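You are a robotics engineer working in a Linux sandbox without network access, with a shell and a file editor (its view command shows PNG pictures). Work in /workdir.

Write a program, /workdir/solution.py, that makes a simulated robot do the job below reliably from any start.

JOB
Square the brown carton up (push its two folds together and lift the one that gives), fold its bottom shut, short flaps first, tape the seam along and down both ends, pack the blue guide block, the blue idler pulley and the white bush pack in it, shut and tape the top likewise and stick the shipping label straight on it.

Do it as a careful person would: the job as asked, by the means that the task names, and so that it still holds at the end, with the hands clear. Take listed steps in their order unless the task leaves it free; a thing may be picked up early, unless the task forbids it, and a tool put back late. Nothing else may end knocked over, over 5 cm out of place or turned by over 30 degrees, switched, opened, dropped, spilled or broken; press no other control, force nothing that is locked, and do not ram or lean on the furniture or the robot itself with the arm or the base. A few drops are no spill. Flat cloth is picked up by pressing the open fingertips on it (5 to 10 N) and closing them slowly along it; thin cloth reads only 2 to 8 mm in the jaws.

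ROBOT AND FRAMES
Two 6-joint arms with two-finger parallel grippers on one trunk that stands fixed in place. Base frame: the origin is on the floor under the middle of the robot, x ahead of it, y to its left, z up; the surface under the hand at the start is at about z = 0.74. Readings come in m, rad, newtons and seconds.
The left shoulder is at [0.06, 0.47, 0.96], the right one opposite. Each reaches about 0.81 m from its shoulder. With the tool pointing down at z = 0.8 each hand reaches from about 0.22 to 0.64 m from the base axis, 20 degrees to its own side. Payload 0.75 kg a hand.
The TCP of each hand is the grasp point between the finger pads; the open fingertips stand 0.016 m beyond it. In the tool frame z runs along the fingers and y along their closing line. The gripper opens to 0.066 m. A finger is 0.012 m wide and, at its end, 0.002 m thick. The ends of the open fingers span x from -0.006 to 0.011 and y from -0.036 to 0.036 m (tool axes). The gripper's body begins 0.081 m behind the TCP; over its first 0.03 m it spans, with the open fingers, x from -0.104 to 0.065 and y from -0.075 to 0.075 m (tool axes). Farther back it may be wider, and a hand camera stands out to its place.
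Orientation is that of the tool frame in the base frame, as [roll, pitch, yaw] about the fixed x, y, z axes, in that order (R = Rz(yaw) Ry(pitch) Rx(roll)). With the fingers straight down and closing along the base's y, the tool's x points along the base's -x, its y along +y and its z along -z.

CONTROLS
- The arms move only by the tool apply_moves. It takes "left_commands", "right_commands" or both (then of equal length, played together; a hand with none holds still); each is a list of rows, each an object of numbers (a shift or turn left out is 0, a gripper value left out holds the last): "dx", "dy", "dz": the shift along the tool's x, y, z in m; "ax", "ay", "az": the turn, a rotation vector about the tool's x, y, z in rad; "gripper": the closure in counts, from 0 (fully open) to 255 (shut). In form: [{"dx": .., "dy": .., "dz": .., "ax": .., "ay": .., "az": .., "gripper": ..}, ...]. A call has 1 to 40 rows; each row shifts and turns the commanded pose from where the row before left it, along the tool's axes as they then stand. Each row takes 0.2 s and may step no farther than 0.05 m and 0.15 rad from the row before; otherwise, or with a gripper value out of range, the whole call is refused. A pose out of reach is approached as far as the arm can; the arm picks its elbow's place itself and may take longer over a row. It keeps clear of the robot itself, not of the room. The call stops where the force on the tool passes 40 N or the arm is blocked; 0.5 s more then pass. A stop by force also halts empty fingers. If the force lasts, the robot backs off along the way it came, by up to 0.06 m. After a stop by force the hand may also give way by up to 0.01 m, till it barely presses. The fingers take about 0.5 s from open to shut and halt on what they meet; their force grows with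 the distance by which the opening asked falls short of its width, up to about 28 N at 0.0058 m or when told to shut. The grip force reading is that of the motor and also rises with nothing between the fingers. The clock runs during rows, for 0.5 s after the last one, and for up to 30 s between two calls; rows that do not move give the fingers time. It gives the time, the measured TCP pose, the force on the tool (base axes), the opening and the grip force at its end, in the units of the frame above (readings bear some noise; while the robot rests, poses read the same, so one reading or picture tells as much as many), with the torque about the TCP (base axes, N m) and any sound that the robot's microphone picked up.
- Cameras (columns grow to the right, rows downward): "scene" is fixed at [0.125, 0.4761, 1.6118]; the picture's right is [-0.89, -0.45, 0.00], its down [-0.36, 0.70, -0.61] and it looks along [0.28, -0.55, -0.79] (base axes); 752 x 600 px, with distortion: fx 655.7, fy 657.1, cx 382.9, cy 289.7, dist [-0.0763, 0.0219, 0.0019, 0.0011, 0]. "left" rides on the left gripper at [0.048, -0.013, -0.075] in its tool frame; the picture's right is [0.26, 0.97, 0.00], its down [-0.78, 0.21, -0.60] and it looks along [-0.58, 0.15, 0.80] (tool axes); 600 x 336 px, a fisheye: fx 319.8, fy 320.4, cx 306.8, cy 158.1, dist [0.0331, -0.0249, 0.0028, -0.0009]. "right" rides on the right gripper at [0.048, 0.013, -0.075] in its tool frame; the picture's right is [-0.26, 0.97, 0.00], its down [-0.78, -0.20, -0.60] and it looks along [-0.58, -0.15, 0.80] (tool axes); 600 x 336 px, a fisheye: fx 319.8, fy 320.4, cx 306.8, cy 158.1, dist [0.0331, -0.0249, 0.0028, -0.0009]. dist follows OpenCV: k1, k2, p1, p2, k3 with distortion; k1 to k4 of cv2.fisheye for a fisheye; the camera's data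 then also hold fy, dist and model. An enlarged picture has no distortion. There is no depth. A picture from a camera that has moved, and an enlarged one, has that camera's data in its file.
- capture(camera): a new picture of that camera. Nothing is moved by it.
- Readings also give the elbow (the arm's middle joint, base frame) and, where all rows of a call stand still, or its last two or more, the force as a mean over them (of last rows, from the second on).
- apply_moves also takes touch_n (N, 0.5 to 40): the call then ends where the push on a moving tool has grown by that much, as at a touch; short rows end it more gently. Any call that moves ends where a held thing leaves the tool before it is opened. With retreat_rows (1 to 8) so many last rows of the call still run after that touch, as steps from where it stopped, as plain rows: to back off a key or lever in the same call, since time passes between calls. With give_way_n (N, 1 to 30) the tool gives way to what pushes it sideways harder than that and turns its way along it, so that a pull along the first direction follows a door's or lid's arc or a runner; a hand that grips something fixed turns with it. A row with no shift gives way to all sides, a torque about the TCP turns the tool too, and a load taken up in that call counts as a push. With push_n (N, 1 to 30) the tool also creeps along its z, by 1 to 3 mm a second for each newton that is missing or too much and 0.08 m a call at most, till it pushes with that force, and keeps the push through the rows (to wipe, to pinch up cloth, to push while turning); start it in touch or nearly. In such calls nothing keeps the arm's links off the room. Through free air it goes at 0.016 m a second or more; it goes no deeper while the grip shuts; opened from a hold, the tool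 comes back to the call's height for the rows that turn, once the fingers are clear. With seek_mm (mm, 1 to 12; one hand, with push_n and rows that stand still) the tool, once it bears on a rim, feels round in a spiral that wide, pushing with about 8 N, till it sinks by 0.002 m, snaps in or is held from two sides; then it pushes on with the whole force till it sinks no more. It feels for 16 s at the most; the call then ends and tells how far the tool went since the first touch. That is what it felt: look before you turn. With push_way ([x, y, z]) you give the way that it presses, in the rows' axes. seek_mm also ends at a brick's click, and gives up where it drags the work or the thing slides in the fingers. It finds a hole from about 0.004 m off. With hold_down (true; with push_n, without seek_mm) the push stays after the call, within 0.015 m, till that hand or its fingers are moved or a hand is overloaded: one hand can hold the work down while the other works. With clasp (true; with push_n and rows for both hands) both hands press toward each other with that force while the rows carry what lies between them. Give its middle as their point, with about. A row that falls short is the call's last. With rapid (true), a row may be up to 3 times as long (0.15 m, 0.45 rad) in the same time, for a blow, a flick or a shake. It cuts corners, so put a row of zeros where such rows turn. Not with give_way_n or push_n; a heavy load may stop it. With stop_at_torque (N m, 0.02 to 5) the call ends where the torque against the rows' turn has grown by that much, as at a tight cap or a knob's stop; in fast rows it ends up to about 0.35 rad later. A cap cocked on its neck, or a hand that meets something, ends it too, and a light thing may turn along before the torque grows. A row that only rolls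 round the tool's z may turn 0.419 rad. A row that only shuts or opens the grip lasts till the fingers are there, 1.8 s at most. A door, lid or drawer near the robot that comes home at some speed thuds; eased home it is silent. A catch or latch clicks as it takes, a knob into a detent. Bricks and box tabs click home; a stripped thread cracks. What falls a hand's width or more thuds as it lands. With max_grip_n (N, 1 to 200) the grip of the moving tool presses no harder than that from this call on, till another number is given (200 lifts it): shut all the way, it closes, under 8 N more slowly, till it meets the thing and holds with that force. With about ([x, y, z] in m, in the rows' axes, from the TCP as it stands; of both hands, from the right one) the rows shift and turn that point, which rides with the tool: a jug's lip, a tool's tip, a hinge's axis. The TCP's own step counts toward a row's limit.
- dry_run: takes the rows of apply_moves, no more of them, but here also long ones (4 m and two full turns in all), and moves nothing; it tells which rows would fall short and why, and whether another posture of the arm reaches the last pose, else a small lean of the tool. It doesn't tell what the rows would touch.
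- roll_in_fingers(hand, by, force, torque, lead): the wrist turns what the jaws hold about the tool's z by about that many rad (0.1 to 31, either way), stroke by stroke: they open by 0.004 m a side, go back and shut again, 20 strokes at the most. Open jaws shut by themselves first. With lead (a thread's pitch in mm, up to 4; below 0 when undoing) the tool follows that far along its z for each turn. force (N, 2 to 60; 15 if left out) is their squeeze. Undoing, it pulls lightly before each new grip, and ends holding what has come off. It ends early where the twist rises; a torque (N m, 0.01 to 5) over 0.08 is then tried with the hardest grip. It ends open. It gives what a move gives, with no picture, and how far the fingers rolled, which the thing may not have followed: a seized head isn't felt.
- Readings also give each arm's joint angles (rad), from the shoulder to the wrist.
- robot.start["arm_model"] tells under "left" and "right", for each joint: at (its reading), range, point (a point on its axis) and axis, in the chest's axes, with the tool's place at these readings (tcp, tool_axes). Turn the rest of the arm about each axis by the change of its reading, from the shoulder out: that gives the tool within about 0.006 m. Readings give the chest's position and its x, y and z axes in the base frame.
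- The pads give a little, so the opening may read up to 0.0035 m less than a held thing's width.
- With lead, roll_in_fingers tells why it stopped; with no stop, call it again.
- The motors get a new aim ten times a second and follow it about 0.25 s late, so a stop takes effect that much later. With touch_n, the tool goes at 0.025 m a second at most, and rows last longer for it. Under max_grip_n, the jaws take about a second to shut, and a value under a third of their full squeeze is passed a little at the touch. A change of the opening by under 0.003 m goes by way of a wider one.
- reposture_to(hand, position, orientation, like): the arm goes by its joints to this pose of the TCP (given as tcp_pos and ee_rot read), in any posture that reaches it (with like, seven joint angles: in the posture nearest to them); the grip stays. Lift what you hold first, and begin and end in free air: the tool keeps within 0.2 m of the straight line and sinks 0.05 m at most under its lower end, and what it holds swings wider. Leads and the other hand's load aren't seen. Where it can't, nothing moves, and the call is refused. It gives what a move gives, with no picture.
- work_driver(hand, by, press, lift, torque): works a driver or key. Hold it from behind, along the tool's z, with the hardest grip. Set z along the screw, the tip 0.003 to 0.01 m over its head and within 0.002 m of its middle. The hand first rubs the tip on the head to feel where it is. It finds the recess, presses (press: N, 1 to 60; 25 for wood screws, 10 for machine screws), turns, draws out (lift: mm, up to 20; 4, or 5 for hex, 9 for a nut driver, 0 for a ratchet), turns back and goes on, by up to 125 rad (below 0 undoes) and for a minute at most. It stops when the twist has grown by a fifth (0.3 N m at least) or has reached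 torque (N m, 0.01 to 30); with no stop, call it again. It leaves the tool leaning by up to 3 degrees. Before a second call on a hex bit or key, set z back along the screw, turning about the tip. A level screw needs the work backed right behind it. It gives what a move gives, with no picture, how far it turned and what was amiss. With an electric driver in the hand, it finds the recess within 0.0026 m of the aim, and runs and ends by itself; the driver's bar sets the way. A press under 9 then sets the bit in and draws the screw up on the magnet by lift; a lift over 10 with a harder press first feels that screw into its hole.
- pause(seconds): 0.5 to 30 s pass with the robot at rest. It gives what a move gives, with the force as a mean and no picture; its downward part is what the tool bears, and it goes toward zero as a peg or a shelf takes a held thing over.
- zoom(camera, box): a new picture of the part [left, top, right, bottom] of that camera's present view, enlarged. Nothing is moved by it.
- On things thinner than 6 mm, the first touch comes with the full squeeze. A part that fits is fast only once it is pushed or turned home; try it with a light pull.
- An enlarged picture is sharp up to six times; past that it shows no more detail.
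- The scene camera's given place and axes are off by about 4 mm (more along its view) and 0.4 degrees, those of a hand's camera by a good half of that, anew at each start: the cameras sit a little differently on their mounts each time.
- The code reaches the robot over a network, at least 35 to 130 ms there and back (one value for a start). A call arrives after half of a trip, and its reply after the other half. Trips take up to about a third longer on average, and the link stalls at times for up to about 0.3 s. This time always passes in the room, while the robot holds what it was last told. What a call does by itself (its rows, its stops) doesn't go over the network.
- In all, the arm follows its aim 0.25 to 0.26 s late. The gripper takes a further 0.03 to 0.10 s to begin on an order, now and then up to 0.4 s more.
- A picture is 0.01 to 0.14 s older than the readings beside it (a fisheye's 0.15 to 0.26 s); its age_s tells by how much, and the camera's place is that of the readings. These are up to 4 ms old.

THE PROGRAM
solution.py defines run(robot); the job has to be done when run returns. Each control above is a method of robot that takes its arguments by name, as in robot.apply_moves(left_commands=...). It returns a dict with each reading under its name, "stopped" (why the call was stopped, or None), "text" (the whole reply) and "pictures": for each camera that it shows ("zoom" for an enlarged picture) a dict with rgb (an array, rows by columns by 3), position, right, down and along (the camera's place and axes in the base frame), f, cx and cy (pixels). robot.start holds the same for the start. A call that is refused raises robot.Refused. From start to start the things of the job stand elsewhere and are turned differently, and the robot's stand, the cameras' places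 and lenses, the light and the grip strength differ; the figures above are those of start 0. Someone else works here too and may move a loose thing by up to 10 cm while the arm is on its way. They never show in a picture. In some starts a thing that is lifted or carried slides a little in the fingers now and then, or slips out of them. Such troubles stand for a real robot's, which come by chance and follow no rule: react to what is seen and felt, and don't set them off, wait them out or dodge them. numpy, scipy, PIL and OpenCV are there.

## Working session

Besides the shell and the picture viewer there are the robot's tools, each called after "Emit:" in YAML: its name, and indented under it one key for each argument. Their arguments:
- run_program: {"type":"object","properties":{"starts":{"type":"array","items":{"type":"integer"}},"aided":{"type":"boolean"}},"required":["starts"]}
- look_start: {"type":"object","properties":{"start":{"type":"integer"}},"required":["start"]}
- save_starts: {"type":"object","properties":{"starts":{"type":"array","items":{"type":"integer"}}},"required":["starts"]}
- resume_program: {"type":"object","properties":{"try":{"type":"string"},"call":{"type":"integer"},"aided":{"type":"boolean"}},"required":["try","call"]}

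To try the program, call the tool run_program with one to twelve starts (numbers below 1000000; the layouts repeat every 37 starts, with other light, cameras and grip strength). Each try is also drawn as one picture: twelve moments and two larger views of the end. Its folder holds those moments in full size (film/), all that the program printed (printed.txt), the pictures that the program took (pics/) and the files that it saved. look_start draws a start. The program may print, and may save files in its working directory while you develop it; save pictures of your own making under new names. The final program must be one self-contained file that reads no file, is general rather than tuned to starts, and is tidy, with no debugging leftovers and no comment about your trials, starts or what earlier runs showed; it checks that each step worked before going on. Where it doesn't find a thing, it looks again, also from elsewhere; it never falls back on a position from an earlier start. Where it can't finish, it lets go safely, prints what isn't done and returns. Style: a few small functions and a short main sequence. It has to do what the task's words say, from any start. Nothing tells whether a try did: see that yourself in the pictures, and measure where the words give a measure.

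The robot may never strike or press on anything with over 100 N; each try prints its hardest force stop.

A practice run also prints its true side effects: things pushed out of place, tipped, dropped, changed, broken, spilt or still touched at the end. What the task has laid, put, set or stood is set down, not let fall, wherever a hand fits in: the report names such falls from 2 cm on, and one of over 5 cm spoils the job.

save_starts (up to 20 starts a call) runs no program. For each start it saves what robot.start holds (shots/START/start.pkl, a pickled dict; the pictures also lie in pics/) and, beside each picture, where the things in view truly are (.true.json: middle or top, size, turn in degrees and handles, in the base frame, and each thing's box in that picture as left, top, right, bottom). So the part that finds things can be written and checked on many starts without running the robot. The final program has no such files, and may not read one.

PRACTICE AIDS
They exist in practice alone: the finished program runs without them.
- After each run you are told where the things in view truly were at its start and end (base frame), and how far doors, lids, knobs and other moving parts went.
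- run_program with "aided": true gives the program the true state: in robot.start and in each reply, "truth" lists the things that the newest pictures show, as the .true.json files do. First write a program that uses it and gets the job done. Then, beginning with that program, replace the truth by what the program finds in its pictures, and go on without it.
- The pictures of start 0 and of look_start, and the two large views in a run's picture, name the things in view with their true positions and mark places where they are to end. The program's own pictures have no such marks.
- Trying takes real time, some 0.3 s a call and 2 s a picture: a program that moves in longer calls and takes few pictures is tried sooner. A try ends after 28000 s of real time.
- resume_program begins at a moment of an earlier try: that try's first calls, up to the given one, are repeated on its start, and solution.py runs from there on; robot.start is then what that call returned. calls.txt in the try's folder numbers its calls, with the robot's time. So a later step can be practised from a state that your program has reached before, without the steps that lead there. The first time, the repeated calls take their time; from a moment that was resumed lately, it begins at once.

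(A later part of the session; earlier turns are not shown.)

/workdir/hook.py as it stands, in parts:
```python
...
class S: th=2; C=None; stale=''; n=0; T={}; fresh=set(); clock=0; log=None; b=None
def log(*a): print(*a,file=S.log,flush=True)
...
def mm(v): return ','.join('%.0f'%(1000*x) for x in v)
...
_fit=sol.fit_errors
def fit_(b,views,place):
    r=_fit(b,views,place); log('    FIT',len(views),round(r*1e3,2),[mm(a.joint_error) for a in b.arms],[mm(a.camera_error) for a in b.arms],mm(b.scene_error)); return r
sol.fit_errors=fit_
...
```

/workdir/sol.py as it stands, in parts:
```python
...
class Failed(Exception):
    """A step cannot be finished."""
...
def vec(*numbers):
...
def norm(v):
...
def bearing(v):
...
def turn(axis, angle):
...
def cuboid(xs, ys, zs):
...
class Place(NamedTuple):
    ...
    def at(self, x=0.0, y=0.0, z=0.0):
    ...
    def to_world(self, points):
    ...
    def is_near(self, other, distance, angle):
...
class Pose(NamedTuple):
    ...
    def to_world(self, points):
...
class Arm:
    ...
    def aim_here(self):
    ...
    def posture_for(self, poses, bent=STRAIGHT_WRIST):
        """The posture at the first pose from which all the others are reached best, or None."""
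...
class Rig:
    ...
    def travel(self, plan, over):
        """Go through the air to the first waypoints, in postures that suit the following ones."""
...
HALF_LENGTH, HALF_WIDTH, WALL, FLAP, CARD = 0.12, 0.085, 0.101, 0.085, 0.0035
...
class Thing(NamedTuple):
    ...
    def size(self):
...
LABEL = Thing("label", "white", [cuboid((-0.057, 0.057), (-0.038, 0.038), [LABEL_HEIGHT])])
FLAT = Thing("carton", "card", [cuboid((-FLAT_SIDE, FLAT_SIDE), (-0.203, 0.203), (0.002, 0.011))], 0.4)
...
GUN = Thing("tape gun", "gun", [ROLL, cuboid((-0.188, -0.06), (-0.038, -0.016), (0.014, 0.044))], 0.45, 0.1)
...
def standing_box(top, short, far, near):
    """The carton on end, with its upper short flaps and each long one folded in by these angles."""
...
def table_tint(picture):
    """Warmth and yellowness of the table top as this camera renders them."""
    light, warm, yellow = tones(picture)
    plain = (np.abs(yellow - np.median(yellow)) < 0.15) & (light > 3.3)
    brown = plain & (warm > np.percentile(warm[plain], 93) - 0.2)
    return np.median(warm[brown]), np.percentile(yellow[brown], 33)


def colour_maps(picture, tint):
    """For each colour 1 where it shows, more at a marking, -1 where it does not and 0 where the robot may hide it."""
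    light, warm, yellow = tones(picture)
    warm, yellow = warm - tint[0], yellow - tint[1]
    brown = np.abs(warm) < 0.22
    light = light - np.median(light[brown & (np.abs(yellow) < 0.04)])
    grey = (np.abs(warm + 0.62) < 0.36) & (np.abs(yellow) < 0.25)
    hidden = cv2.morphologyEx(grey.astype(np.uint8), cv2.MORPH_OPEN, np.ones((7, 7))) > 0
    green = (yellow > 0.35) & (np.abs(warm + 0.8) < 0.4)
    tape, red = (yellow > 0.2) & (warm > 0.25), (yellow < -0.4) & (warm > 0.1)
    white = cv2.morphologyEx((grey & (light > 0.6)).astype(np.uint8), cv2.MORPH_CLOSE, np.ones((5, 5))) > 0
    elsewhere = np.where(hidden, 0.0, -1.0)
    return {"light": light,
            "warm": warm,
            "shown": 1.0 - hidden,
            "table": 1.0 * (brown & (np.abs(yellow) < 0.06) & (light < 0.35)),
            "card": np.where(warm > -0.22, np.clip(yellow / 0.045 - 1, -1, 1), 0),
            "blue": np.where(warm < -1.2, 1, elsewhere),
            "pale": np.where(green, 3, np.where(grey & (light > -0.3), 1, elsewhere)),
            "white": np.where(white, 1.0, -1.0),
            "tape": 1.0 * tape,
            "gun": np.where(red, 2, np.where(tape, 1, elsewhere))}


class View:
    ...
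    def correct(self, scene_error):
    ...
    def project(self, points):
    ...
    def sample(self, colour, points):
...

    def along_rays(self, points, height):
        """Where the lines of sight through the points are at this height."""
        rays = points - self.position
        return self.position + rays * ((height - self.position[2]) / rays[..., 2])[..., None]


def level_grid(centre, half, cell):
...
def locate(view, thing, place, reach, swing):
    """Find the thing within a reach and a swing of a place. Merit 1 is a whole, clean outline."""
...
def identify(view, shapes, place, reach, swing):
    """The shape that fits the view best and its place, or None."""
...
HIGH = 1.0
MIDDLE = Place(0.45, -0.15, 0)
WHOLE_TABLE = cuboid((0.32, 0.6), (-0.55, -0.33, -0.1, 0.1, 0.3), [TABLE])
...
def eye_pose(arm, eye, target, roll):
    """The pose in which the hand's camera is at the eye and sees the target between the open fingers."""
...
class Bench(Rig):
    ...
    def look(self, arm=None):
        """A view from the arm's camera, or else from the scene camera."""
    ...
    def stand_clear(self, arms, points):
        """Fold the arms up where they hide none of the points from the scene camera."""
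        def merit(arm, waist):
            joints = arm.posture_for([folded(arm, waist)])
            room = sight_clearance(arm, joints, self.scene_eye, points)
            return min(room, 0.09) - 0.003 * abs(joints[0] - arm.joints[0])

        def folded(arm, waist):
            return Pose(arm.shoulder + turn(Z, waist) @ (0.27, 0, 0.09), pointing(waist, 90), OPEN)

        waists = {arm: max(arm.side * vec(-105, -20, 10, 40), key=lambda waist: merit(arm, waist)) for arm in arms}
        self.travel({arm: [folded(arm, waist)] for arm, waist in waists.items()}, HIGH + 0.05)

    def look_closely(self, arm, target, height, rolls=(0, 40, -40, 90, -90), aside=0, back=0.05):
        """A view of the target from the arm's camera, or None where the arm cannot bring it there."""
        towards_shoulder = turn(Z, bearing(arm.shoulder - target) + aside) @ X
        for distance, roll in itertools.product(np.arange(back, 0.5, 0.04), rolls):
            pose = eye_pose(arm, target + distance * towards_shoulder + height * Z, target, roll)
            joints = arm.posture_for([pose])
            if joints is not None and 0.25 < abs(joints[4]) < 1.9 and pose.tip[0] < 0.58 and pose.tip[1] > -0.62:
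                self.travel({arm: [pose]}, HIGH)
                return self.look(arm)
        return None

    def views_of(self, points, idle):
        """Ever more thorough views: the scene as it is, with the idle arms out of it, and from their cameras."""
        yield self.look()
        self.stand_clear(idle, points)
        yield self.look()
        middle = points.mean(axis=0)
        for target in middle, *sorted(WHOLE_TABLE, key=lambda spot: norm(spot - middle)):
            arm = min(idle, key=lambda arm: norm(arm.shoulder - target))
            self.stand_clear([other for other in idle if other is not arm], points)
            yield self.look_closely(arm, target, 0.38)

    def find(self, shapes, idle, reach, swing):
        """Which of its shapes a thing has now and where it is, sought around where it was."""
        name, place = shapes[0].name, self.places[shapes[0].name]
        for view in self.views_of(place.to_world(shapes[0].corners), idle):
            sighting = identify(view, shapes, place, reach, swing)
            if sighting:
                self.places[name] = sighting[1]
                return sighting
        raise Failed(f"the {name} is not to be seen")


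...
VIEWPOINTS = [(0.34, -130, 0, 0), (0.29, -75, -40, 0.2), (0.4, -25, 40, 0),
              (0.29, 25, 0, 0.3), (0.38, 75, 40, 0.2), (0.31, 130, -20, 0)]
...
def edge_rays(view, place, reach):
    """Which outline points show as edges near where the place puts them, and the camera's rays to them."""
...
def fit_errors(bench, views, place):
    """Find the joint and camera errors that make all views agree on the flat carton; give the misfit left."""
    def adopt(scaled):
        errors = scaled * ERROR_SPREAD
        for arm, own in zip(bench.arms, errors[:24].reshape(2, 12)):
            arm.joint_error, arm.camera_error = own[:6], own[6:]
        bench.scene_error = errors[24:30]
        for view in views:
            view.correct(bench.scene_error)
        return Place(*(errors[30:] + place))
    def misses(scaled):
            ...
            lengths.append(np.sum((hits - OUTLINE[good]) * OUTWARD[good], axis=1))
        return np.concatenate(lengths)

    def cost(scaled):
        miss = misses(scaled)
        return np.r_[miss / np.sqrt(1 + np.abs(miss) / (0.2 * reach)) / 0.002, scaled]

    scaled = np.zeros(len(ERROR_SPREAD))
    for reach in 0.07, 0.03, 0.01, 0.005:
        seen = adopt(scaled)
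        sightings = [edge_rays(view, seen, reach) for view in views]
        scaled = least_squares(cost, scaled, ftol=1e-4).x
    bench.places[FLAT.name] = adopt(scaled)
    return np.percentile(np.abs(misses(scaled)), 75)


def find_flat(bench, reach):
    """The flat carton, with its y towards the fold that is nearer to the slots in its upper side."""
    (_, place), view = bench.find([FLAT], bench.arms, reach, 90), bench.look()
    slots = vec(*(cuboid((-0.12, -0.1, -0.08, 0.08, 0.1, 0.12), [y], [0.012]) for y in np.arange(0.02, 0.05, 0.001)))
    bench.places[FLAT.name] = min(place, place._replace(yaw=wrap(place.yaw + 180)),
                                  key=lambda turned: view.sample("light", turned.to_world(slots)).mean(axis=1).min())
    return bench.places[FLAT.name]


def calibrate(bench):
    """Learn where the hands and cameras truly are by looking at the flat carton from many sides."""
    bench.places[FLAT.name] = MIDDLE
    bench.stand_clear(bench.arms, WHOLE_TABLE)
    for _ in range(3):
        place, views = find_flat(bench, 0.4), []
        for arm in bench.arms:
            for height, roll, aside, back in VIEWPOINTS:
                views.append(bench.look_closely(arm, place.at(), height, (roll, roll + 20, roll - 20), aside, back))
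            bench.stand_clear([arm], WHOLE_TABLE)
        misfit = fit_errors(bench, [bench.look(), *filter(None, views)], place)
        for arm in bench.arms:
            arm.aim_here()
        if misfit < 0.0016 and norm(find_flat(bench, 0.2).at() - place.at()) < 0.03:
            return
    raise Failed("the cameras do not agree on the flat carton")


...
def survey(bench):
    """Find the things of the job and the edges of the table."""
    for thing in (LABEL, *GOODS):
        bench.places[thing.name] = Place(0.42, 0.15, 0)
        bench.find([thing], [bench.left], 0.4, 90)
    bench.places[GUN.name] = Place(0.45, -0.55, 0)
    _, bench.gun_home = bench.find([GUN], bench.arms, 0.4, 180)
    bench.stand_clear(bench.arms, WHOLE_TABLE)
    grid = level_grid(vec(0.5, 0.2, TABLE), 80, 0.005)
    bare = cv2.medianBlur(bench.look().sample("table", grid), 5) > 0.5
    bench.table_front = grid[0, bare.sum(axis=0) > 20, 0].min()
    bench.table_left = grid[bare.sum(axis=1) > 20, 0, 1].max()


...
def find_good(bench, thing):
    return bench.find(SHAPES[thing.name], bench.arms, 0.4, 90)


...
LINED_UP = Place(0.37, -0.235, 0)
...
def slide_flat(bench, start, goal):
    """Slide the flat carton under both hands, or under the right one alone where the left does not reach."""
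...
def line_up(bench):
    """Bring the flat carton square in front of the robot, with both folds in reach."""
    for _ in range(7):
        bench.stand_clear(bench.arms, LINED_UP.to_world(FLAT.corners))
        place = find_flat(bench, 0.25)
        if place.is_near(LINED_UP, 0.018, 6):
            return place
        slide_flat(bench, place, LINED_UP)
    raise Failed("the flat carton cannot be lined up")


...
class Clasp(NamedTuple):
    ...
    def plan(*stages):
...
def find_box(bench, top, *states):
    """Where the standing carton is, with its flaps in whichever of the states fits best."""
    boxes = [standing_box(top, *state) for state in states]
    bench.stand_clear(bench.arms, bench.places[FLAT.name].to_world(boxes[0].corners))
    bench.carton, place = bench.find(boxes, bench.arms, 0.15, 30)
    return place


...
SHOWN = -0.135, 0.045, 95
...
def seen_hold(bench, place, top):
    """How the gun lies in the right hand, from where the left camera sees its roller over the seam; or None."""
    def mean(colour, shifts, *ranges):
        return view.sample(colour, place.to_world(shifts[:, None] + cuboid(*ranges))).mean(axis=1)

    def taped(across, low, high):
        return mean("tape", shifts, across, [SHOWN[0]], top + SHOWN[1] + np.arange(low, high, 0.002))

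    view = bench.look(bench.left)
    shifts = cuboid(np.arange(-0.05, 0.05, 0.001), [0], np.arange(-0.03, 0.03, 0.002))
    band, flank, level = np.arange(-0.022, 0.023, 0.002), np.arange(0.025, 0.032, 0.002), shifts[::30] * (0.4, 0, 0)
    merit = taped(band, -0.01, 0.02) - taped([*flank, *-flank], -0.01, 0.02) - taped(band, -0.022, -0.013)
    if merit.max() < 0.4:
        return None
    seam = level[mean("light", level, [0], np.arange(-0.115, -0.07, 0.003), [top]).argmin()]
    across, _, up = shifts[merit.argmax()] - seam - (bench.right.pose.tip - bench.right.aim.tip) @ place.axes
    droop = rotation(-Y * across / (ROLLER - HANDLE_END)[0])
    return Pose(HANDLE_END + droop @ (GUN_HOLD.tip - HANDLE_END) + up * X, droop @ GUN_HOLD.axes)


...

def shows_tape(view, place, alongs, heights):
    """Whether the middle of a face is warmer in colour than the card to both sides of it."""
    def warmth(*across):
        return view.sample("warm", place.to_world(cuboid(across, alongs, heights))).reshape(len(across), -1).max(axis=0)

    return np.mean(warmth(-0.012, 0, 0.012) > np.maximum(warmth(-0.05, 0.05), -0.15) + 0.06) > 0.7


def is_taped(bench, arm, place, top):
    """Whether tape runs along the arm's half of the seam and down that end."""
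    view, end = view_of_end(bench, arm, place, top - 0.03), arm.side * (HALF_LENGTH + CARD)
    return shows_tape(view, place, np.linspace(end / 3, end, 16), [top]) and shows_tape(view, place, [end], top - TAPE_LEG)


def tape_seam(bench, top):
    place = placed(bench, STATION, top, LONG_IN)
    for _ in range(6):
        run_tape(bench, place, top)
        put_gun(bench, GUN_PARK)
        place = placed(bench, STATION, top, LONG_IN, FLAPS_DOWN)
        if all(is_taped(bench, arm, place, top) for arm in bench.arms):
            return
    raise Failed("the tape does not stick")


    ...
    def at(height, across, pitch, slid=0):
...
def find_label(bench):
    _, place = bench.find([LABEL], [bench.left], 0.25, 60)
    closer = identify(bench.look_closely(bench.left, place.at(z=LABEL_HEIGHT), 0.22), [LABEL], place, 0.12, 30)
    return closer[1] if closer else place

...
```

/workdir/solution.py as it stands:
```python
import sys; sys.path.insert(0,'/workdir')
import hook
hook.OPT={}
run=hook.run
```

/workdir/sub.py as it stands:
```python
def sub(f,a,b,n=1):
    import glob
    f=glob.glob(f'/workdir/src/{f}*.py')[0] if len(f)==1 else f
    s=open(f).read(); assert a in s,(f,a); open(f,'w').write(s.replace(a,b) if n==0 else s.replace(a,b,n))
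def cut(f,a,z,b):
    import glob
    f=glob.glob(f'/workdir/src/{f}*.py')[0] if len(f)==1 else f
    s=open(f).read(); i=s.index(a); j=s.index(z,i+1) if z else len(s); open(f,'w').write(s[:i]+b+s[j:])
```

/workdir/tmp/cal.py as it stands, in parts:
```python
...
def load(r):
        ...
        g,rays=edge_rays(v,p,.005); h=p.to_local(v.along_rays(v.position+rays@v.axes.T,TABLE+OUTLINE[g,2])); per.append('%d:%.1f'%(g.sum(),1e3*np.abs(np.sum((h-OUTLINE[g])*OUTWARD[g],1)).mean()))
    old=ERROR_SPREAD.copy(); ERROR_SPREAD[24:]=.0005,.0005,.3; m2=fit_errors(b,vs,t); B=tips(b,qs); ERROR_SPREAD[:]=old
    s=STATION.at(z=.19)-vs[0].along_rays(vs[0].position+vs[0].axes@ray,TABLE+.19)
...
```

View /workdir/tmp/a.png

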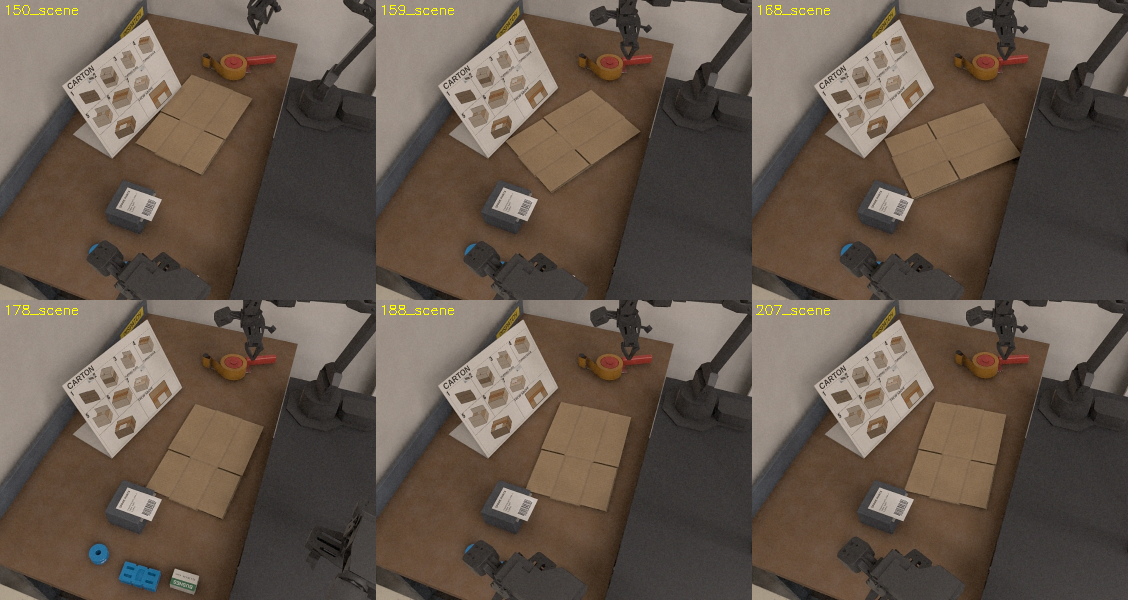

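```bash
cd /workdir && sed -i 's/ERROR_SPREAD\[24:\]/ERROR_SPREAD[30:]/' tmp/cal.py && cat > tmp/cal4.py <<'E'
from cal import *
b,vs,t=load(sys.argv[1]); p=b.places['carton']; ims=[]
m=fit_errors(b,vs,p); p=b.places['carton']; print(m,mm(p.at()-t.at()),[mm(a.joint_error) for a in b.arms])
for v in vs[1:]:
    g,rays=edge_rays(v,p,.005); im=v.picture['rgb'][:,:,::-1].copy(); im[...,0]=np.clip(im[...,0]+60*(v.maps['card']>0),0,255)
    for (y,x),k in zip(v.project(p.to_world(OUTLINE)).T,g): cv2.circle(im,(int(x),int(y)),2,(0,255,0) if k else (0,0,255),-1)
    ims.append(cv2.resize(im,None,fx=.6,fy=.6,interpolation=cv2.INTER_AREA))
ims+=[ims[0]*0]*(-len(ims)%3)
cv2.imwrite('tmp/a.png',np.vstack([np.hstack(ims[i:i+3]) for i in range(0,len(ims),3)]))
ERROR_SPREAD[30:]=.0005,.0005,.3; print(fit_errors(b,vs,t),[mm(a.joint_error) for a in b.arms],[mm(a.camera_error) for a in b.arms],mm(b.scene_error))
E
python3 tmp/cal4.py 094_start22
```

```text
0.0010775968715278639 -8,-5,0 ['-6,1,3,-7,2,6', '89,36,17,11,-54,55']
0.0010738943528842623 ['4,1,4,-7,2,6', '23,41,7,113,-56,94'] ['-1,0,1,-1,-1,-0', '3,3,8,-3,2,3'] -1,1,-4,0,-4,-8
```

View /workdir/tmp/a.png

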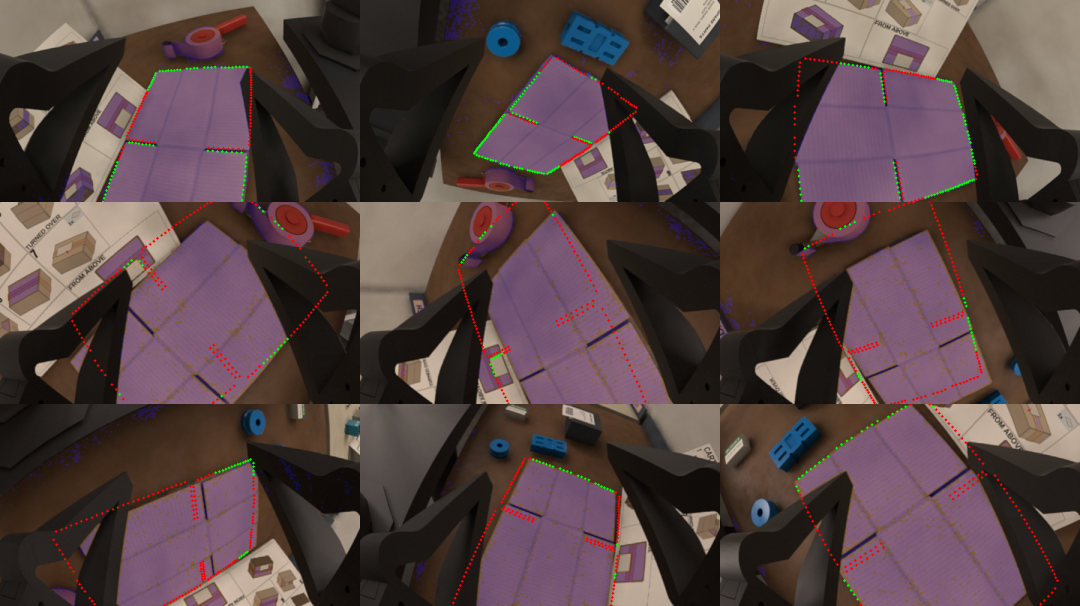

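```bash
cd /workdir && python3 - <<'E'
from sub import *
# calibration
sub('c','''    for reach in 0.07, 0.03, 0.01, 0.005:
        seen = adopt(scaled)
        sightings = [edge_rays(view, seen, reach) for view in views]
''','''    for reach in 0.03, 0.02, 0.01, 0.005:
        seen = adopt(scaled)
        sightings = [edge_rays(view, locate(view, FLAT, seen, 0.09, 12)[0] if reach > 0.025 else seen, reach) for view in views]
''')
sub('c','''agree on the flat carton; give the misfit left."""''','''agree on the flat carton; say whether they do."""''')
sub('c','''    return np.percentile(np.abs(misses(scaled)), 75)
''','''    return np.percentile(np.abs(misses(scaled)), 75) < 0.0016 and np.percentile([good.mean() for good, _ in sightings], 25) > 0.25
''')
cut('c','def calibrate',None,'''def match_tints(bench, arm, views, scene):
    """Take the table's tint in a hand's camera from the spots where the scene camera sees it bare."""
    grid = level_grid(MIDDLE.at(), 50, 0.01)
    bare = grid[cv2.blur(scene.sample("table", grid), (7, 7)) > 0.7]
    warm, yellow, shown = (np.concatenate([view.sample(key, bare) for view in views]) for key in ("warm", "yellow", "shown"))
    plain = (shown > 0.9) & (np.abs(warm) < 0.25)
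    bench.tints[arm.name] += vec(np.median(warm[plain]), np.median(yellow[plain]))
    for view in views:
        view.maps = colour_maps(view.picture, bench.tints[arm.name])


def calibrate(bench):
    """Learn where the hands and cameras truly are by looking at the flat carton from many sides."""
    bench.places[FLAT.name] = MIDDLE
    bench.stand_clear(bench.arms, WHOLE_TABLE)
    for twist in 0, 25, -25:
        place, views = find_flat(bench, 0.4), [bench.look()]
        for arm in bench.arms:
            own = list(filter(None, [bench.look_closely(arm, place.at(), height, roll + twist + vec(0, 20, -20), aside, back)
                                     for height, roll, aside, back in VIEWPOINTS]))
            match_tints(bench, arm, own, views[0])
            views += own
            bench.stand_clear([arm], WHOLE_TABLE)
        if find_flat(bench, 0.2).is_near(place, 0.005, 2) and fit_errors(bench, views, place):
            for arm in bench.arms:
                arm.aim_here()
            return
    raise Failed("the cameras do not agree on the flat carton")
''')
sub('b','''            "warm": warm,
''','''            "warm": warm,
            "yellow": yellow,
''')
sub('b','return np.median(warm[brown]), np.percentile(yellow[brown], 33)','return vec(np.median(warm[brown]), np.percentile(yellow[brown], 33))')
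cut('c','        towards_shoulder =','            joints = arm.posture_for([pose])','''        home = turn(Z, bearing(arm.shoulder - target)) @ X
        for nearer, roll in itertools.product(np.arange(0, 0.5, 0.04), rolls):
            pose = eye_pose(arm, target + back * turn(Z, aside) @ home + nearer * home + height * Z, target, roll)
''')
# the carton hides things
sub('b','''    def along_rays(''','''    def blank(self, colour, solid):
        """Take no notice of a colour where the solid stands."""
        cv2.fillConvexPoly(self.maps[colour], cv2.convexHull(self.project(solid)[::-1].T.astype(np.int32)), 0)

    def along_rays(''')
sub('c','''            sighting = identify(view, shapes, place, reach, swing)
''','''            if view and name != FLAT.name:
                view.blank(shapes[0].colour, self.places[FLAT.name].to_world(self.carton.corners))
            sighting = identify(view, shapes, place, reach, swing)
''')
cut('c','''        """Ever more thorough''','''        middle =''','''        """The scene with the idle arms out of it, then the table spot by spot from their cameras."""
        self.stand_clear(idle, points)
        yield self.look()
''')
sub('g','''    bench.stand_clear(bench.arms, bench.places[FLAT.name].to_world(boxes[0].corners))
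''','')
sub('g','''    boxes = [standing_box(top, *state) for state in states]
    bench.carton, place = bench.find(boxes, bench.arms, 0.15, 30)''','''    bench.carton, place = bench.find([standing_box(top, *state) for state in states], 0.15, 30)''')
sub('f','''        bench.stand_clear(bench.arms, LINED_UP.to_world(FLAT.corners))
''','')
sub('f','''        slide_flat(bench, place, LINED_UP)
    raise Failed("the flat carton cannot''','''        slide_flat(bench, place, LINED_UP)
        bench.places[FLAT.name] = LINED_UP
    raise Failed("the flat carton cannot''')
sub('c','''    bench.stand_clear(bench.arms, WHOLE_TABLE)
    for twist''','''    for twist''')
sub('c','def views_of(self, points, idle)','def views_of(self, points)'); sub('c','with the idle arms','with the arms')
sub('c','self.stand_clear(idle, points)','self.stand_clear(self.arms, points)'); sub('c','min(idle,','min(self.arms,'); sub('c','for other in idle if','for other in self.arms if')
sub('c','shapes, idle, reach','shapes, reach'); sub('c','corners), idle)','corners))')
sub('c','[FLAT], bench.arms, ','[FLAT], '); sub('d','[thing], [bench.left], ','[thing], '); sub('d','[GUN], bench.arms, ','[GUN], '); sub('d','name], bench.arms, ','name], '); sub('e','name], bench.arms, ','name], '); sub('j','[LABEL], [bench.left], ','[LABEL], ')
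sub('c','''        self.travel({arm: [folded(arm, waist)] for arm, waist in waists.items()}, HIGH + 0.05)''','''        plan = {arm: [folded(arm, waist)] for arm, waist in waists.items()}
        self.travel({arm: way for arm, way in plan.items() if norm(way[0].tip - arm.aim.tip) > 0.03}, HIGH + 0.05)''')
# tape
cut('h','''    def mean(colour''','''    droop = rotation''','''    def taped(across, low, high):
        patch = cuboid(across, [SHOWN[0]], top + SHOWN[1] + np.arange(low, high, 0.002))
        return view.sample("tape", place.to_world(shifts[:, None] + patch)).mean(axis=1)

    view = bench.look(bench.left)
    shifts = cuboid(np.arange(-0.05, 0.05, 0.001), [0], np.arange(-0.03, 0.03, 0.002))
    band, flank = np.arange(-0.022, 0.023, 0.002), np.arange(0.025, 0.032, 0.002)
    merit = taped(band, -0.01, 0.02) - taped([*flank, *-flank], -0.01, 0.02) - taped(band, -0.022, -0.013)
    if merit.max() < 0.4:
        return None
    across, _, up = shifts[merit.argmax()] - (bench.right.pose.tip - bench.right.aim.tip) @ place.axes
''')
cut('h','def shows_tape','def is_taped','''def shows_tape(view, place, alongs, heights):
    """Whether the middle of a face is warmer in colour, or more glossy, than the card to both sides of it."""
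    def excess(tone):
        values = view.sample(tone, place.to_world(cuboid((-0.012, 0.012, -0.05, 0.05), alongs, heights))).reshape(2, 2, -1)
        return values[0].max(axis=0) - values[1].max(axis=0)

    return np.mean((excess("warm") > 0.08) | (excess("light") > 0.15)) > 0.7


''')
sub('h','''        if all(is_taped(bench, arm, place, top) for arm in bench.arms):''','''        if bench.carton.size[2] < top + CARD and all(is_taped(bench, arm, place, top) for arm in bench.arms):''')
sub('hook.py',"round(r*1e3,2),","r,S.fit,")
sub('hook.py',"    r=_fit(b,views,place); log(","    r=_fit(b,views,place); p=b.places['carton']; S.fit=' '.join(str(int(100*edge_rays(v,p,.005)[0].mean())) for v in views); log(")
E
python3 build.py lib; cat > tmp/cal5.py <<'E'
from cal import *
import multiprocessing
def one(r):
    try: b,vs,t=load(r)
    except KeyError: return ''
    for a in b.arms: a.joint_error=np.zeros(6); a.camera_error=np.zeros(6)
    b.scene_error=np.zeros(6); [v.correct(b.scene_error) for v in vs]; o=''
    for a in b.arms:
        b.tints[a.name]=t0=np.array(b.tints[a.name]); t0=t0.copy(); match_tints(b,a,[v for v in vs if v.arm is a],vs[0]); o+=' '+mm(b.tints[a.name]-t0)
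    p=locate(vs[0],FLAT,t,.05,10)[0]; t0=time.time(); ok=fit_errors(b,vs[:13],p); p=b.places['carton']
    return f"{r} {ok} {mm(p.at()-t.at())} tint{o} {time.time()-t0:.0f}s {[mm(a.joint_error) for a in b.arms]} "+' '.join(str(int(100*edge_rays(v,p,.005)[0].mean())) for v in vs[:13])
with multiprocessing.Pool(2) as P: print('\n'.join(P.map(one,sys.argv[1:])))
E
OMP_NUM_THREADS=1 python3 tmp/cal5.py 094_start22 089_start22 053_start13 053_start24 053_start6 087_start2 089_start0 094_start29 093_start1 094_start3 094_start4 093_start5
```

```text
094_start22 True -6,-2,0 tint 34,13 -49,-40 2s ['-2,2,3,-7,2,7', '-1,3,3,-19,24,41'] 66 40 54 45 46 52 57 34 51 50
089_start22 True -4,-2,0 tint 35,13 -47,-40 3s ['1,12,-8,-15,3,8', '-1,2,1,-21,24,40'] 66 42 54 40 46 52 57 34 51 50 39 57 42
053_start13 True -3,-1,0 tint 43,20 -28,-9 3s ['11,-5,5,-33,26,-6', '19,-11,18,-59,-17,26'] 73 50 65 78 52 47 51 67 67 70 72 45
053_start24 True -2,1,0 tint 37,20 -6,-20 3s ['-5,4,2,20,2,-24', '-7,-2,-2,22,8,-23'] 90 53 57 84 81 39 47 68 70 70 57 46
053_start6 True -2,4,0 tint 24,16 -0,-9 2s ['-9,-6,12,38,12,43', '-10,-2,-0,51,1,30'] 90 60 65 81 42 50 64 75 57 54 49
087_start2 True -2,-2,0 tint 29,15 8,-12 2s ['-19,3,-1,35,-13,29', '-7,-6,4,-1,22,-29'] 68 56 61 74 41 51 60 63 54 44 50
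089_start0 True -3,-4,0 tint 33,16 -3,-12 2s ['-10,-4,8,10,-24,26', '25,-0,7,-95,12,-9'] 76 53 51 78 80 43 40 67 61 60 59 48
094_start29 True 1,0,0 tint 28,15 -37,-12 2s ['-19,3,-10,41,-12,-26', '-1,-6,11,11,-20,-30'] 47 55 62 52 48 53 74 55 55 47
093_start1 True -1,2,0 tint 31,14 -9,-12 3s ['-3,6,-3,19,27,8', '20,-3,3,-48,9,1'] 76 57 66 80 36 49 72 64 51 60 52
094_start3 True -9,2,0 tint 28,15 -42,-16 2s ['-16,14,-5,70,47,54', '-10,-3,3,36,42,14'] 94 56 47 69 41 51 53 70 54 58 50
094_start4 True -8,2,0 tint 27,27 -1,-8 3s ['-8,3,-1,39,42,-53', '15,2,1,-27,26,-20'] 90 46 43 65 75 46 48 55 57 54 42 44
093_start5 True -1,-2,0 tint 24,14 3,-10 3s ['29,-10,14,-76,-1,2', '6,2,-1,-20,-0,-46'] 92 57 55 74 79 48 50 62 74 53 61 55
```

```bash
cd /workdir && (timeout 300 python3 offline.py 2 0 29 | cut -c1-200); python3 build.py
```

```text
multiprocessing.pool.RemoteTraceback: 
"""
Traceback (most recent call last):
  File "/workdir/offline.py", line 36, in one
    try: STEPS[i][1](b)
         ~~~~~~~~~~~^^^
  File "/workdir/sol.py", line 1149, in make_room
    clear_goods(bench)
    ~~~~~~~~~~~^^^^^^^
  File "/workdir/sol.py", line 1024, in clear_goods
    pick(bench, max(pending, key=lambda thing: bench.places[thing.name].y))
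    ~~~~^^^^^^^^^^^^^^^^^^^^^^^^^^^^^^^^^^^^^^^^^^^^^^^^^^^^^^^^^^^^^^^^^^^
  File "/workdir/sol.py", line 968, in pick
    shape, place = hover_and_look(bench, thing)
                   ~~~~~~~~~~~~~~^^^^^^^^^^^^^^
  File "/workdir/sol.py", line 951, in hover_and_look
    shape, place = find_good(bench, thing)
                   ~~~~~~~~~^^^^^^^^^^^^^^
  File "/workdir/sol.py", line 944, in find_good
    return bench.find(SHAPES[thing.name], 0.4, 90)
           ~~~~~~~~~~^^^^^^^^^^^^^^^^^^^^^^^^^^^^^
  File "/workdir/sol.py", line 752, in find
    view.blank(shapes[0].colour, self.places[FLAT.name].to_world(self.carton.corners))
    ^^^^^^^^^^
AttributeError: 'int' object has no attribute 'blank'
"""

The above exception was the direct cause of the following exception:

Traceback (most recent call last):
  File "/workdir/offline.py", line 43, in <module>
    for n,o,t in P.map(one,list(map(int,sys.argv[2:])) or range(37),1):
                 ~~~~~^^^^^^^^^^^^^^^^^^^^^^^^^^^^^^^^^^^^^^^^^^^^^^^^
AttributeError: 'int' object has no attribute 'blank'
```

Emit:
run_program:
  starts: [3,22,29,6]

```text
start 3: the program ran to its end; ended at 1125 s after 447 calls; force stops 0; side effects: none; picture: runs/095_start3/film.png
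truly, at the start (base frame, m): brown carton middle [0.49, -0.172, 0.742], turned -75.0 degrees; blue guide block middle [0.449, 0.083, 0.754], turned -141.0 degrees; brown carton inside top [0.447, -0.184, 0.828], turned -75.0 degrees; blue idler pulley middle [0.318, 0.234, 0.753], turned 58.0 degrees; white bush pack middle [0.319, 0.038, 0.755], turned -160.0 degrees; shipping label middle [0.576, 0.068, 0.815], turned -78.0 degrees; brown carton front bottom flap middle [0.399, -0.196, 0.742], turned to 0.0 degrees (shut 90.0, open 0.0); brown carton left bottom flap middle [0.394, -0.161, 0.749], turned to 0.0 degrees (shut 90.0, open 0.0); brown carton back bottom flap middle [0.442, -0.36, 0.752], turned to 0.0 degrees (shut 90.0, open 0.0); brown carton left wall middle [0.481, -0.138, 0.749], turned to 2.0 degrees (shut 90.0, open 0.0); brown carton right bottom flap middle [0.455, -0.393, 0.745], turned to -0.0 degrees (shut 90.0, open 0.0); label feeder middle [0.601, 0.074, 0.777], turned -78.0 degrees; brown carton back wall middle [0.533, -0.336, 0.752], turned to 178.0 degrees (shut 90.0, open 0.0); brown carton right wall middle [0.542, -0.371, 0.745], turned to 2.0 degrees (shut 90.0, open 0.0); brown carton left top flap middle [0.568, -0.115, 0.749], turned to 0.0 degrees (shut 90.0, open 0.0); brown carton front top flap middle [0.581, -0.148, 0.742], turned to 0.0 degrees (shut 90.0, open 0.0)
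truly, at the end (base frame, m): brown carton middle [0.332, -0.22, 0.876], turned -51.0 degrees; blue guide block middle [0.427, 0.217, 0.754], turned -89.0 degrees; brown carton inside top [0.4, -0.165, 0.921], turned -51.0 degrees; blue idler pulley middle [0.318, 0.234, 0.753], turned 58.0 degrees; white bush pack middle [0.543, 0.235, 0.755], turned -180.0 degrees; shipping label middle [0.576, 0.068, 0.815], turned -78.0 degrees; red tape gun middle [0.495, -0.628, 0.769], turned 3.0 degrees
truly, parts that move: brown carton front bottom flap turns from 90 (shut) to 0 (open) degrees: 0 at the start, 0 to 90.3 on the way, 90.2 at the end; brown carton left bottom flap turns from 90 (shut) to 0 (open) degrees: 0 at the start, 0 to 149 on the way, 90.8 at the end; brown carton back bottom flap turns from 90 (shut) to 0 (open) degrees: 0 at the start, 0 to 90.4 on the way, 90.3 at the end; brown carton left wall turns from 90 (shut) to 0 (open) degrees: 2 at the start, 2 to 133.7 on the way, 87.7 at the end; brown carton right bottom flap turns from 90 (shut) to 0 (open) degrees: -0 at the start, -0 to 153.9 on the way, 93.6 at the end; brown carton back wall turns from 90 (shut) to 0 (open) degrees: 178 at the start, 46.3 to 178 on the way, 92.3 at the end; brown carton right wall turns from 90 (shut) to 0 (open) degrees: 2 at the start, 2 to 133.7 on the way, 87.7 at the end; brown carton left top flap turns from 90 (shut) to 0 (open) degrees: 0 at the start, 0 to 0 on the way, 0 at the end
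FAILED step 6 call 447 1125s: the tape does not stick

start 22: the program ran to its end; ended at 413 s after 217 calls; force stops 0; side effects: none; picture: runs/095_start22/film.png
truly, at the start (base frame, m): brown carton middle [0.483, -0.27, 0.742], turned -101.0 degrees; blue guide block middle [0.423, -0.068, 0.754], turned -90.0 degrees; brown carton inside top [0.439, -0.262, 0.828], turned -101.0 degrees; blue idler pulley middle [0.286, -0.126, 0.753], turned -55.0 degrees; white bush pack middle [0.298, 0.075, 0.755], turned -11.0 degrees; shipping label middle [0.504, 0.071, 0.815], turned -92.0 degrees; brown carton back wall middle [0.451, -0.437, 0.752], turned to 178.0 degrees (shut 90.0, open 0.0); brown carton back bottom flap middle [0.359, -0.419, 0.752], turned to 0.0 degrees (shut 90.0, open 0.0); brown carton front bottom flap middle [0.391, -0.252, 0.742], turned to 0.0 degrees (shut 90.0, open 0.0); brown carton back top flap middle [0.543, -0.455, 0.752], turned to 0.0 degrees (shut 90.0, open 0.0); brown carton left wall middle [0.49, -0.236, 0.749], turned to 2.0 degrees (shut 90.0, open 0.0); brown carton left bottom flap middle [0.402, -0.218, 0.749], turned to 0.0 degrees (shut 90.0, open 0.0); brown carton front top flap middle [0.575, -0.288, 0.742], turned to 0.0 degrees (shut 90.0, open 0.0); brown carton left top flap middle [0.578, -0.253, 0.749], turned to 0.0 degrees (shut 90.0, open 0.0); leaflet middle [0.723, -0.323, 0.873], turned -105.0 degrees; label feeder middle [0.53, 0.07, 0.777], turned -92.0 degrees
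truly, at the end (base frame, m): brown carton middle [0.326, -0.221, 0.876], turned -51.0 degrees; blue guide block middle [0.425, 0.244, 0.754], turned 88.0 degrees; brown carton inside top [0.394, -0.167, 0.921], turned -51.0 degrees; blue idler pulley middle [0.562, 0.224, 0.753], turned -88.0 degrees; white bush pack middle [0.306, 0.218, 0.755], turned 0.0 degrees; shipping label middle [0.504, 0.071, 0.815], turned -92.0 degrees; brown carton right bottom flap middle [0.47, -0.263, 0.966], turned to -0.0 degrees (shut 90.0, open 0.0); brown carton right wall middle [0.471, -0.263, 0.876], turned to 89.4 degrees (shut 90.0, open 0.0); brown carton back bottom flap middle [0.463, -0.114, 0.97], turned to 0.0 degrees (shut 90.0, open 0.0); leaflet middle [0.723, -0.323, 0.873], turned -105.0 degrees; brown carton front bottom flap middle [0.326, -0.222, 0.97], turned to -0.8 degrees (shut 90.0, open 0.0); brown carton right top flap middle [0.47, -0.263, 0.787], turned to -0.0 degrees (shut 90.0, open 0.0); brown carton back wall middle [0.463, -0.114, 0.876], turned to 90.6 degrees (shut 90.0, open 0.0); brown carton back top flap middle [0.462, -0.114, 0.783], turned to 0.6 degrees (shut 90.0, open 0.0); brown carton left bottom flap middle [0.318, -0.072, 0.966], turned to 0.0 degrees (shut 90.0, open 0.0); brown carton front top flap middle [0.326, -0.221, 0.783], turned to 0.0 degrees (shut 90.0, open 0.0)
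truly, parts that move: brown carton back wall turns from 90 (shut) to 0 (open) degrees: 178 at the start, 45 to 178 on the way, 90.6 at the end; brown carton back bottom flap turns from 90 (shut) to 0 (open) degrees: 0 at the start, 0 to 0 on the way, 0 at the end; brown carton front bottom flap turns from 90 (shut) to 0 (open) degrees: 0 at the start, -0.8 to 0.1 on the way, -0.8 at the end; brown carton back top flap turns from 90 (shut) to 0 (open) degrees: 0 at the start, -0.7 to 0.6 on the way, 0.6 at the end; brown carton left wall turns from 90 (shut) to 0 (open) degrees: 2 at the start, 2 to 135 on the way, 89.4 at the end; brown carton left bottom flap turns from 90 (shut) to 0 (open) degrees: 0 at the start, 0 to 0 on the way, 0 at the end; brown carton front top flap turns from 90 (shut) to 0 (open) degrees: 0 at the start, 0 to 0.1 on the way, 0 at the end; brown carton left top flap turns from 90 (shut) to 0 (open) degrees: 0 at the start, 0 to 3.1 on the way, 1.3 at the end
FAILED step 5 call 217 413s: the left hand cannot work at [ 0.308 -0.062  0.897]

start 29: the program ran to its end; ended at 1107 s after 479 calls; force stops 0; side effects: none; picture: runs/095_start29/film.png
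truly, at the start (base frame, m): brown carton middle [0.402, -0.255, 0.742], turned -61.0 degrees; blue guide block middle [0.496, 0.026, 0.754], turned -53.0 degrees; brown carton inside top [0.363, -0.276, 0.828], turned -61.0 degrees; blue idler pulley middle [0.406, 0.129, 0.753], turned -1.0 degrees; white bush pack middle [0.51, 0.188, 0.755], turned -49.0 degrees; shipping label middle [0.656, -0.092, 0.815], turned -85.0 degrees; brown carton back wall middle [0.484, -0.404, 0.752], turned to 178.0 degrees (shut 90.0, open 0.0); brown carton back bottom flap middle [0.401, -0.449, 0.752], turned to 0.0 degrees (shut 90.0, open 0.0); brown carton front bottom flap middle [0.32, -0.3, 0.742], turned to 0.0 degrees (shut 90.0, open 0.0); brown carton left wall middle [0.385, -0.224, 0.749], turned to 2.0 degrees (shut 90.0, open 0.0); brown carton left bottom flap middle [0.306, -0.267, 0.749], turned to 0.0 degrees (shut 90.0, open 0.0); brown carton back top flap middle [0.566, -0.359, 0.752], turned to 0.0 degrees (shut 90.0, open 0.0); brown carton left top flap middle [0.464, -0.181, 0.749], turned to 0.0 degrees (shut 90.0, open 0.0); brown carton front top flap middle [0.485, -0.21, 0.742], turned to 0.0 degrees (shut 90.0, open 0.0); red tape gun middle [0.532, -0.61, 0.769], turned 26.0 degrees; label feeder middle [0.682, -0.089, 0.777], turned -85.0 degrees
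truly, at the end (base frame, m): brown carton middle [0.464, -0.107, 0.792], turned -51.0 degrees; shipping label middle [0.656, -0.092, 0.815], turned -85.0 degrees; brown carton front top flap middle [0.43, -0.134, 0.843], turned to 90.3 degrees (shut 90.0, open 0.0); brown carton left top flap middle [0.348, -0.101, 0.839], turned to 90.0 degrees (shut 90.0, open 0.0); label feeder middle [0.682, -0.089, 0.777], turned -85.0 degrees; brown carton right top flap middle [0.445, -0.225, 0.839], turned to 90.0 degrees (shut 90.0, open 0.0); brown carton back top flap middle [0.364, -0.191, 0.843], turned to 90.1 degrees (shut 90.0, open 0.0); brown carton left wall middle [0.321, -0.068, 0.792], turned to 88.7 degrees (shut 90.0, open 0.0); brown carton right wall middle [0.473, -0.258, 0.792], turned to 88.7 degrees (shut 90.0, open 0.0); brown carton back wall middle [0.33, -0.218, 0.792], turned to 91.3 degrees (shut 90.0, open 0.0); red tape gun middle [0.487, -0.618, 0.769], turned 0.0 degrees
truly, parts that move: brown carton back wall turns from 90 (shut) to 0 (open) degrees: 178 at the start, 45.3 to 178 on the way, 91.3 at the end; brown carton back bottom flap turns from 90 (shut) to 0 (open) degrees: 0 at the start, 0 to 90.4 on the way, 90 at the end; brown carton front bottom flap turns from 90 (shut) to 0 (open) degrees: 0 at the start, 0 to 90.4 on the way, 90 at the end; brown carton left wall turns from 90 (shut) to 0 (open) degrees: 2 at the start, 2 to 134.7 on the way, 88.7 at the end; brown carton left bottom flap turns from 90 (shut) to 0 (open) degrees: 0 at the start, 0 to 150.3 on the way, 89.7 at the end; brown carton back top flap turns from 90 (shut) to 0 (open) degrees: 0 at the start, -1.7 to 90.3 on the way, 90.1 at the end; brown carton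 left top flap turns from 90 (shut) to 0 (open) degrees: 0 at the start, 0 to 145.6 on the way, 90 at the end; brown carton front top flap turns from 90 (shut) to 0 (open) degrees: 0 at the start, -0.1 to 90.3 on the way, 90.3 at the end
FAILED step 11 call 479 1107s: the label is out of reach

start 6: the program ran to its end; ended at 1755 s after 708 calls; force stops 6, the hardest at 48 N; side effects: none; picture: runs/095_start6/film.png
truly, at the start (base frame, m): brown carton middle [0.47, -0.165, 0.742], turned -90.0 degrees; blue guide block middle [0.43, 0.058, 0.754], turned 64.0 degrees; brown carton inside top [0.425, -0.165, 0.828], turned -90.0 degrees; blue idler pulley middle [0.343, 0.202, 0.753], turned 3.0 degrees; white bush pack middle [0.459, 0.184, 0.755], turned -126.0 degrees; shipping label middle [0.585, 0.07, 0.815], turned -90.0 degrees; brown carton left bottom flap middle [0.38, -0.13, 0.749], turned to 0.0 degrees (shut 90.0, open 0.0); brown carton front bottom flap middle [0.376, -0.165, 0.742], turned to 0.0 degrees (shut 90.0, open 0.0); brown carton left wall middle [0.47, -0.13, 0.749], turned to 2.0 degrees (shut 90.0, open 0.0); brown carton back bottom flap middle [0.376, -0.335, 0.752], turned to 0.0 degrees (shut 90.0, open 0.0); label feeder middle [0.611, 0.07, 0.777], turned -90.0 degrees; brown carton right bottom flap middle [0.38, -0.37, 0.745], turned to -0.0 degrees (shut 90.0, open 0.0); brown carton back wall middle [0.47, -0.335, 0.752], turned to 178.0 degrees (shut 90.0, open 0.0); brown carton left top flap middle [0.56, -0.13, 0.749], turned to 0.0 degrees (shut 90.0, open 0.0); brown carton front top flap middle [0.564, -0.165, 0.742], turned to 0.0 degrees (shut 90.0, open 0.0); brown carton right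 wall middle [0.47, -0.37, 0.745], turned to 2.0 degrees (shut 90.0, open 0.0)
truly, at the end (base frame, m): brown carton middle [0.458, -0.108, 0.792], turned -52.0 degrees; shipping label middle [0.585, 0.07, 0.815], turned -90.0 degrees; red tape gun middle [0.483, -0.617, 0.769], turned 3.0 degrees
truly, parts that move: brown carton left bottom flap turns from 90 (shut) to 0 (open) degrees: 0 at the start, 0 to 148.6 on the way, 89.7 at the end; brown carton front bottom flap turns from 90 (shut) to 0 (open) degrees: 0 at the start, 0 to 90.3 on the way, 90 at the end; brown carton left wall turns from 90 (shut) to 0 (open) degrees: 2 at the start, 2 to 134.1 on the way, 89 at the end; brown carton back bottom flap turns from 90 (shut) to 0 (open) degrees: 0 at the start, 0 to 90.4 on the way, 90 at the end; brown carton right bottom flap turns from 90 (shut) to 0 (open) degrees: -0 at the start, -0 to 152 on the way, 89.7 at the end; brown carton back wall turns from 90 (shut) to 0 (open) degrees: 178 at the start, 45.9 to 178 on the way, 91 at the end; brown carton left top flap turns from 90 (shut) to 0 (open) degrees: 0 at the start, 0 to 149.5 on the way, 90.7 at the end; brown carton front top flap turns from 90 (shut) to 0 (open) degrees: 0 at the start, -2.4 to 90.3 on the way, 90.2 at the end
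  ! call 312 settle<pick stopped in row 1 (left hand): the force on the tool passed its limit at 42 N (the readings are from after the stop); the commanded pose is now the measured one {}
  ! call 313 pick<pack stopped in row 5 (left hand): the force on the tool passed its limit at 40 N (the readings are from after the stop); the commanded pose is now the measured one {}
  ! call 327 settle<pick stopped in row 1 (left hand): the force on the tool passed its limit at 48 N (the readings are from after the stop); the commanded pose is now the measured one {}
  ! call 328 pick<pack stopped in row 5 (left hand): the force on the tool passed its limit at 40 N (the readings are from after the stop); the commanded pose is now the measured one {}
  ! call 342 settle<pick stopped in row 1 (left hand): the force on the tool passed its limit at 44 N (the readings are from after the stop); the commanded pose is now the measured one {}
  ! call 344 pick<pack stopped in row 2 (left hand): the force on the tool passed its limit at 41 N (the readings are from after the stop); the commanded pose is now the measured one {}
FAILED step 10 call 708 1755s: the tape does not stick
```

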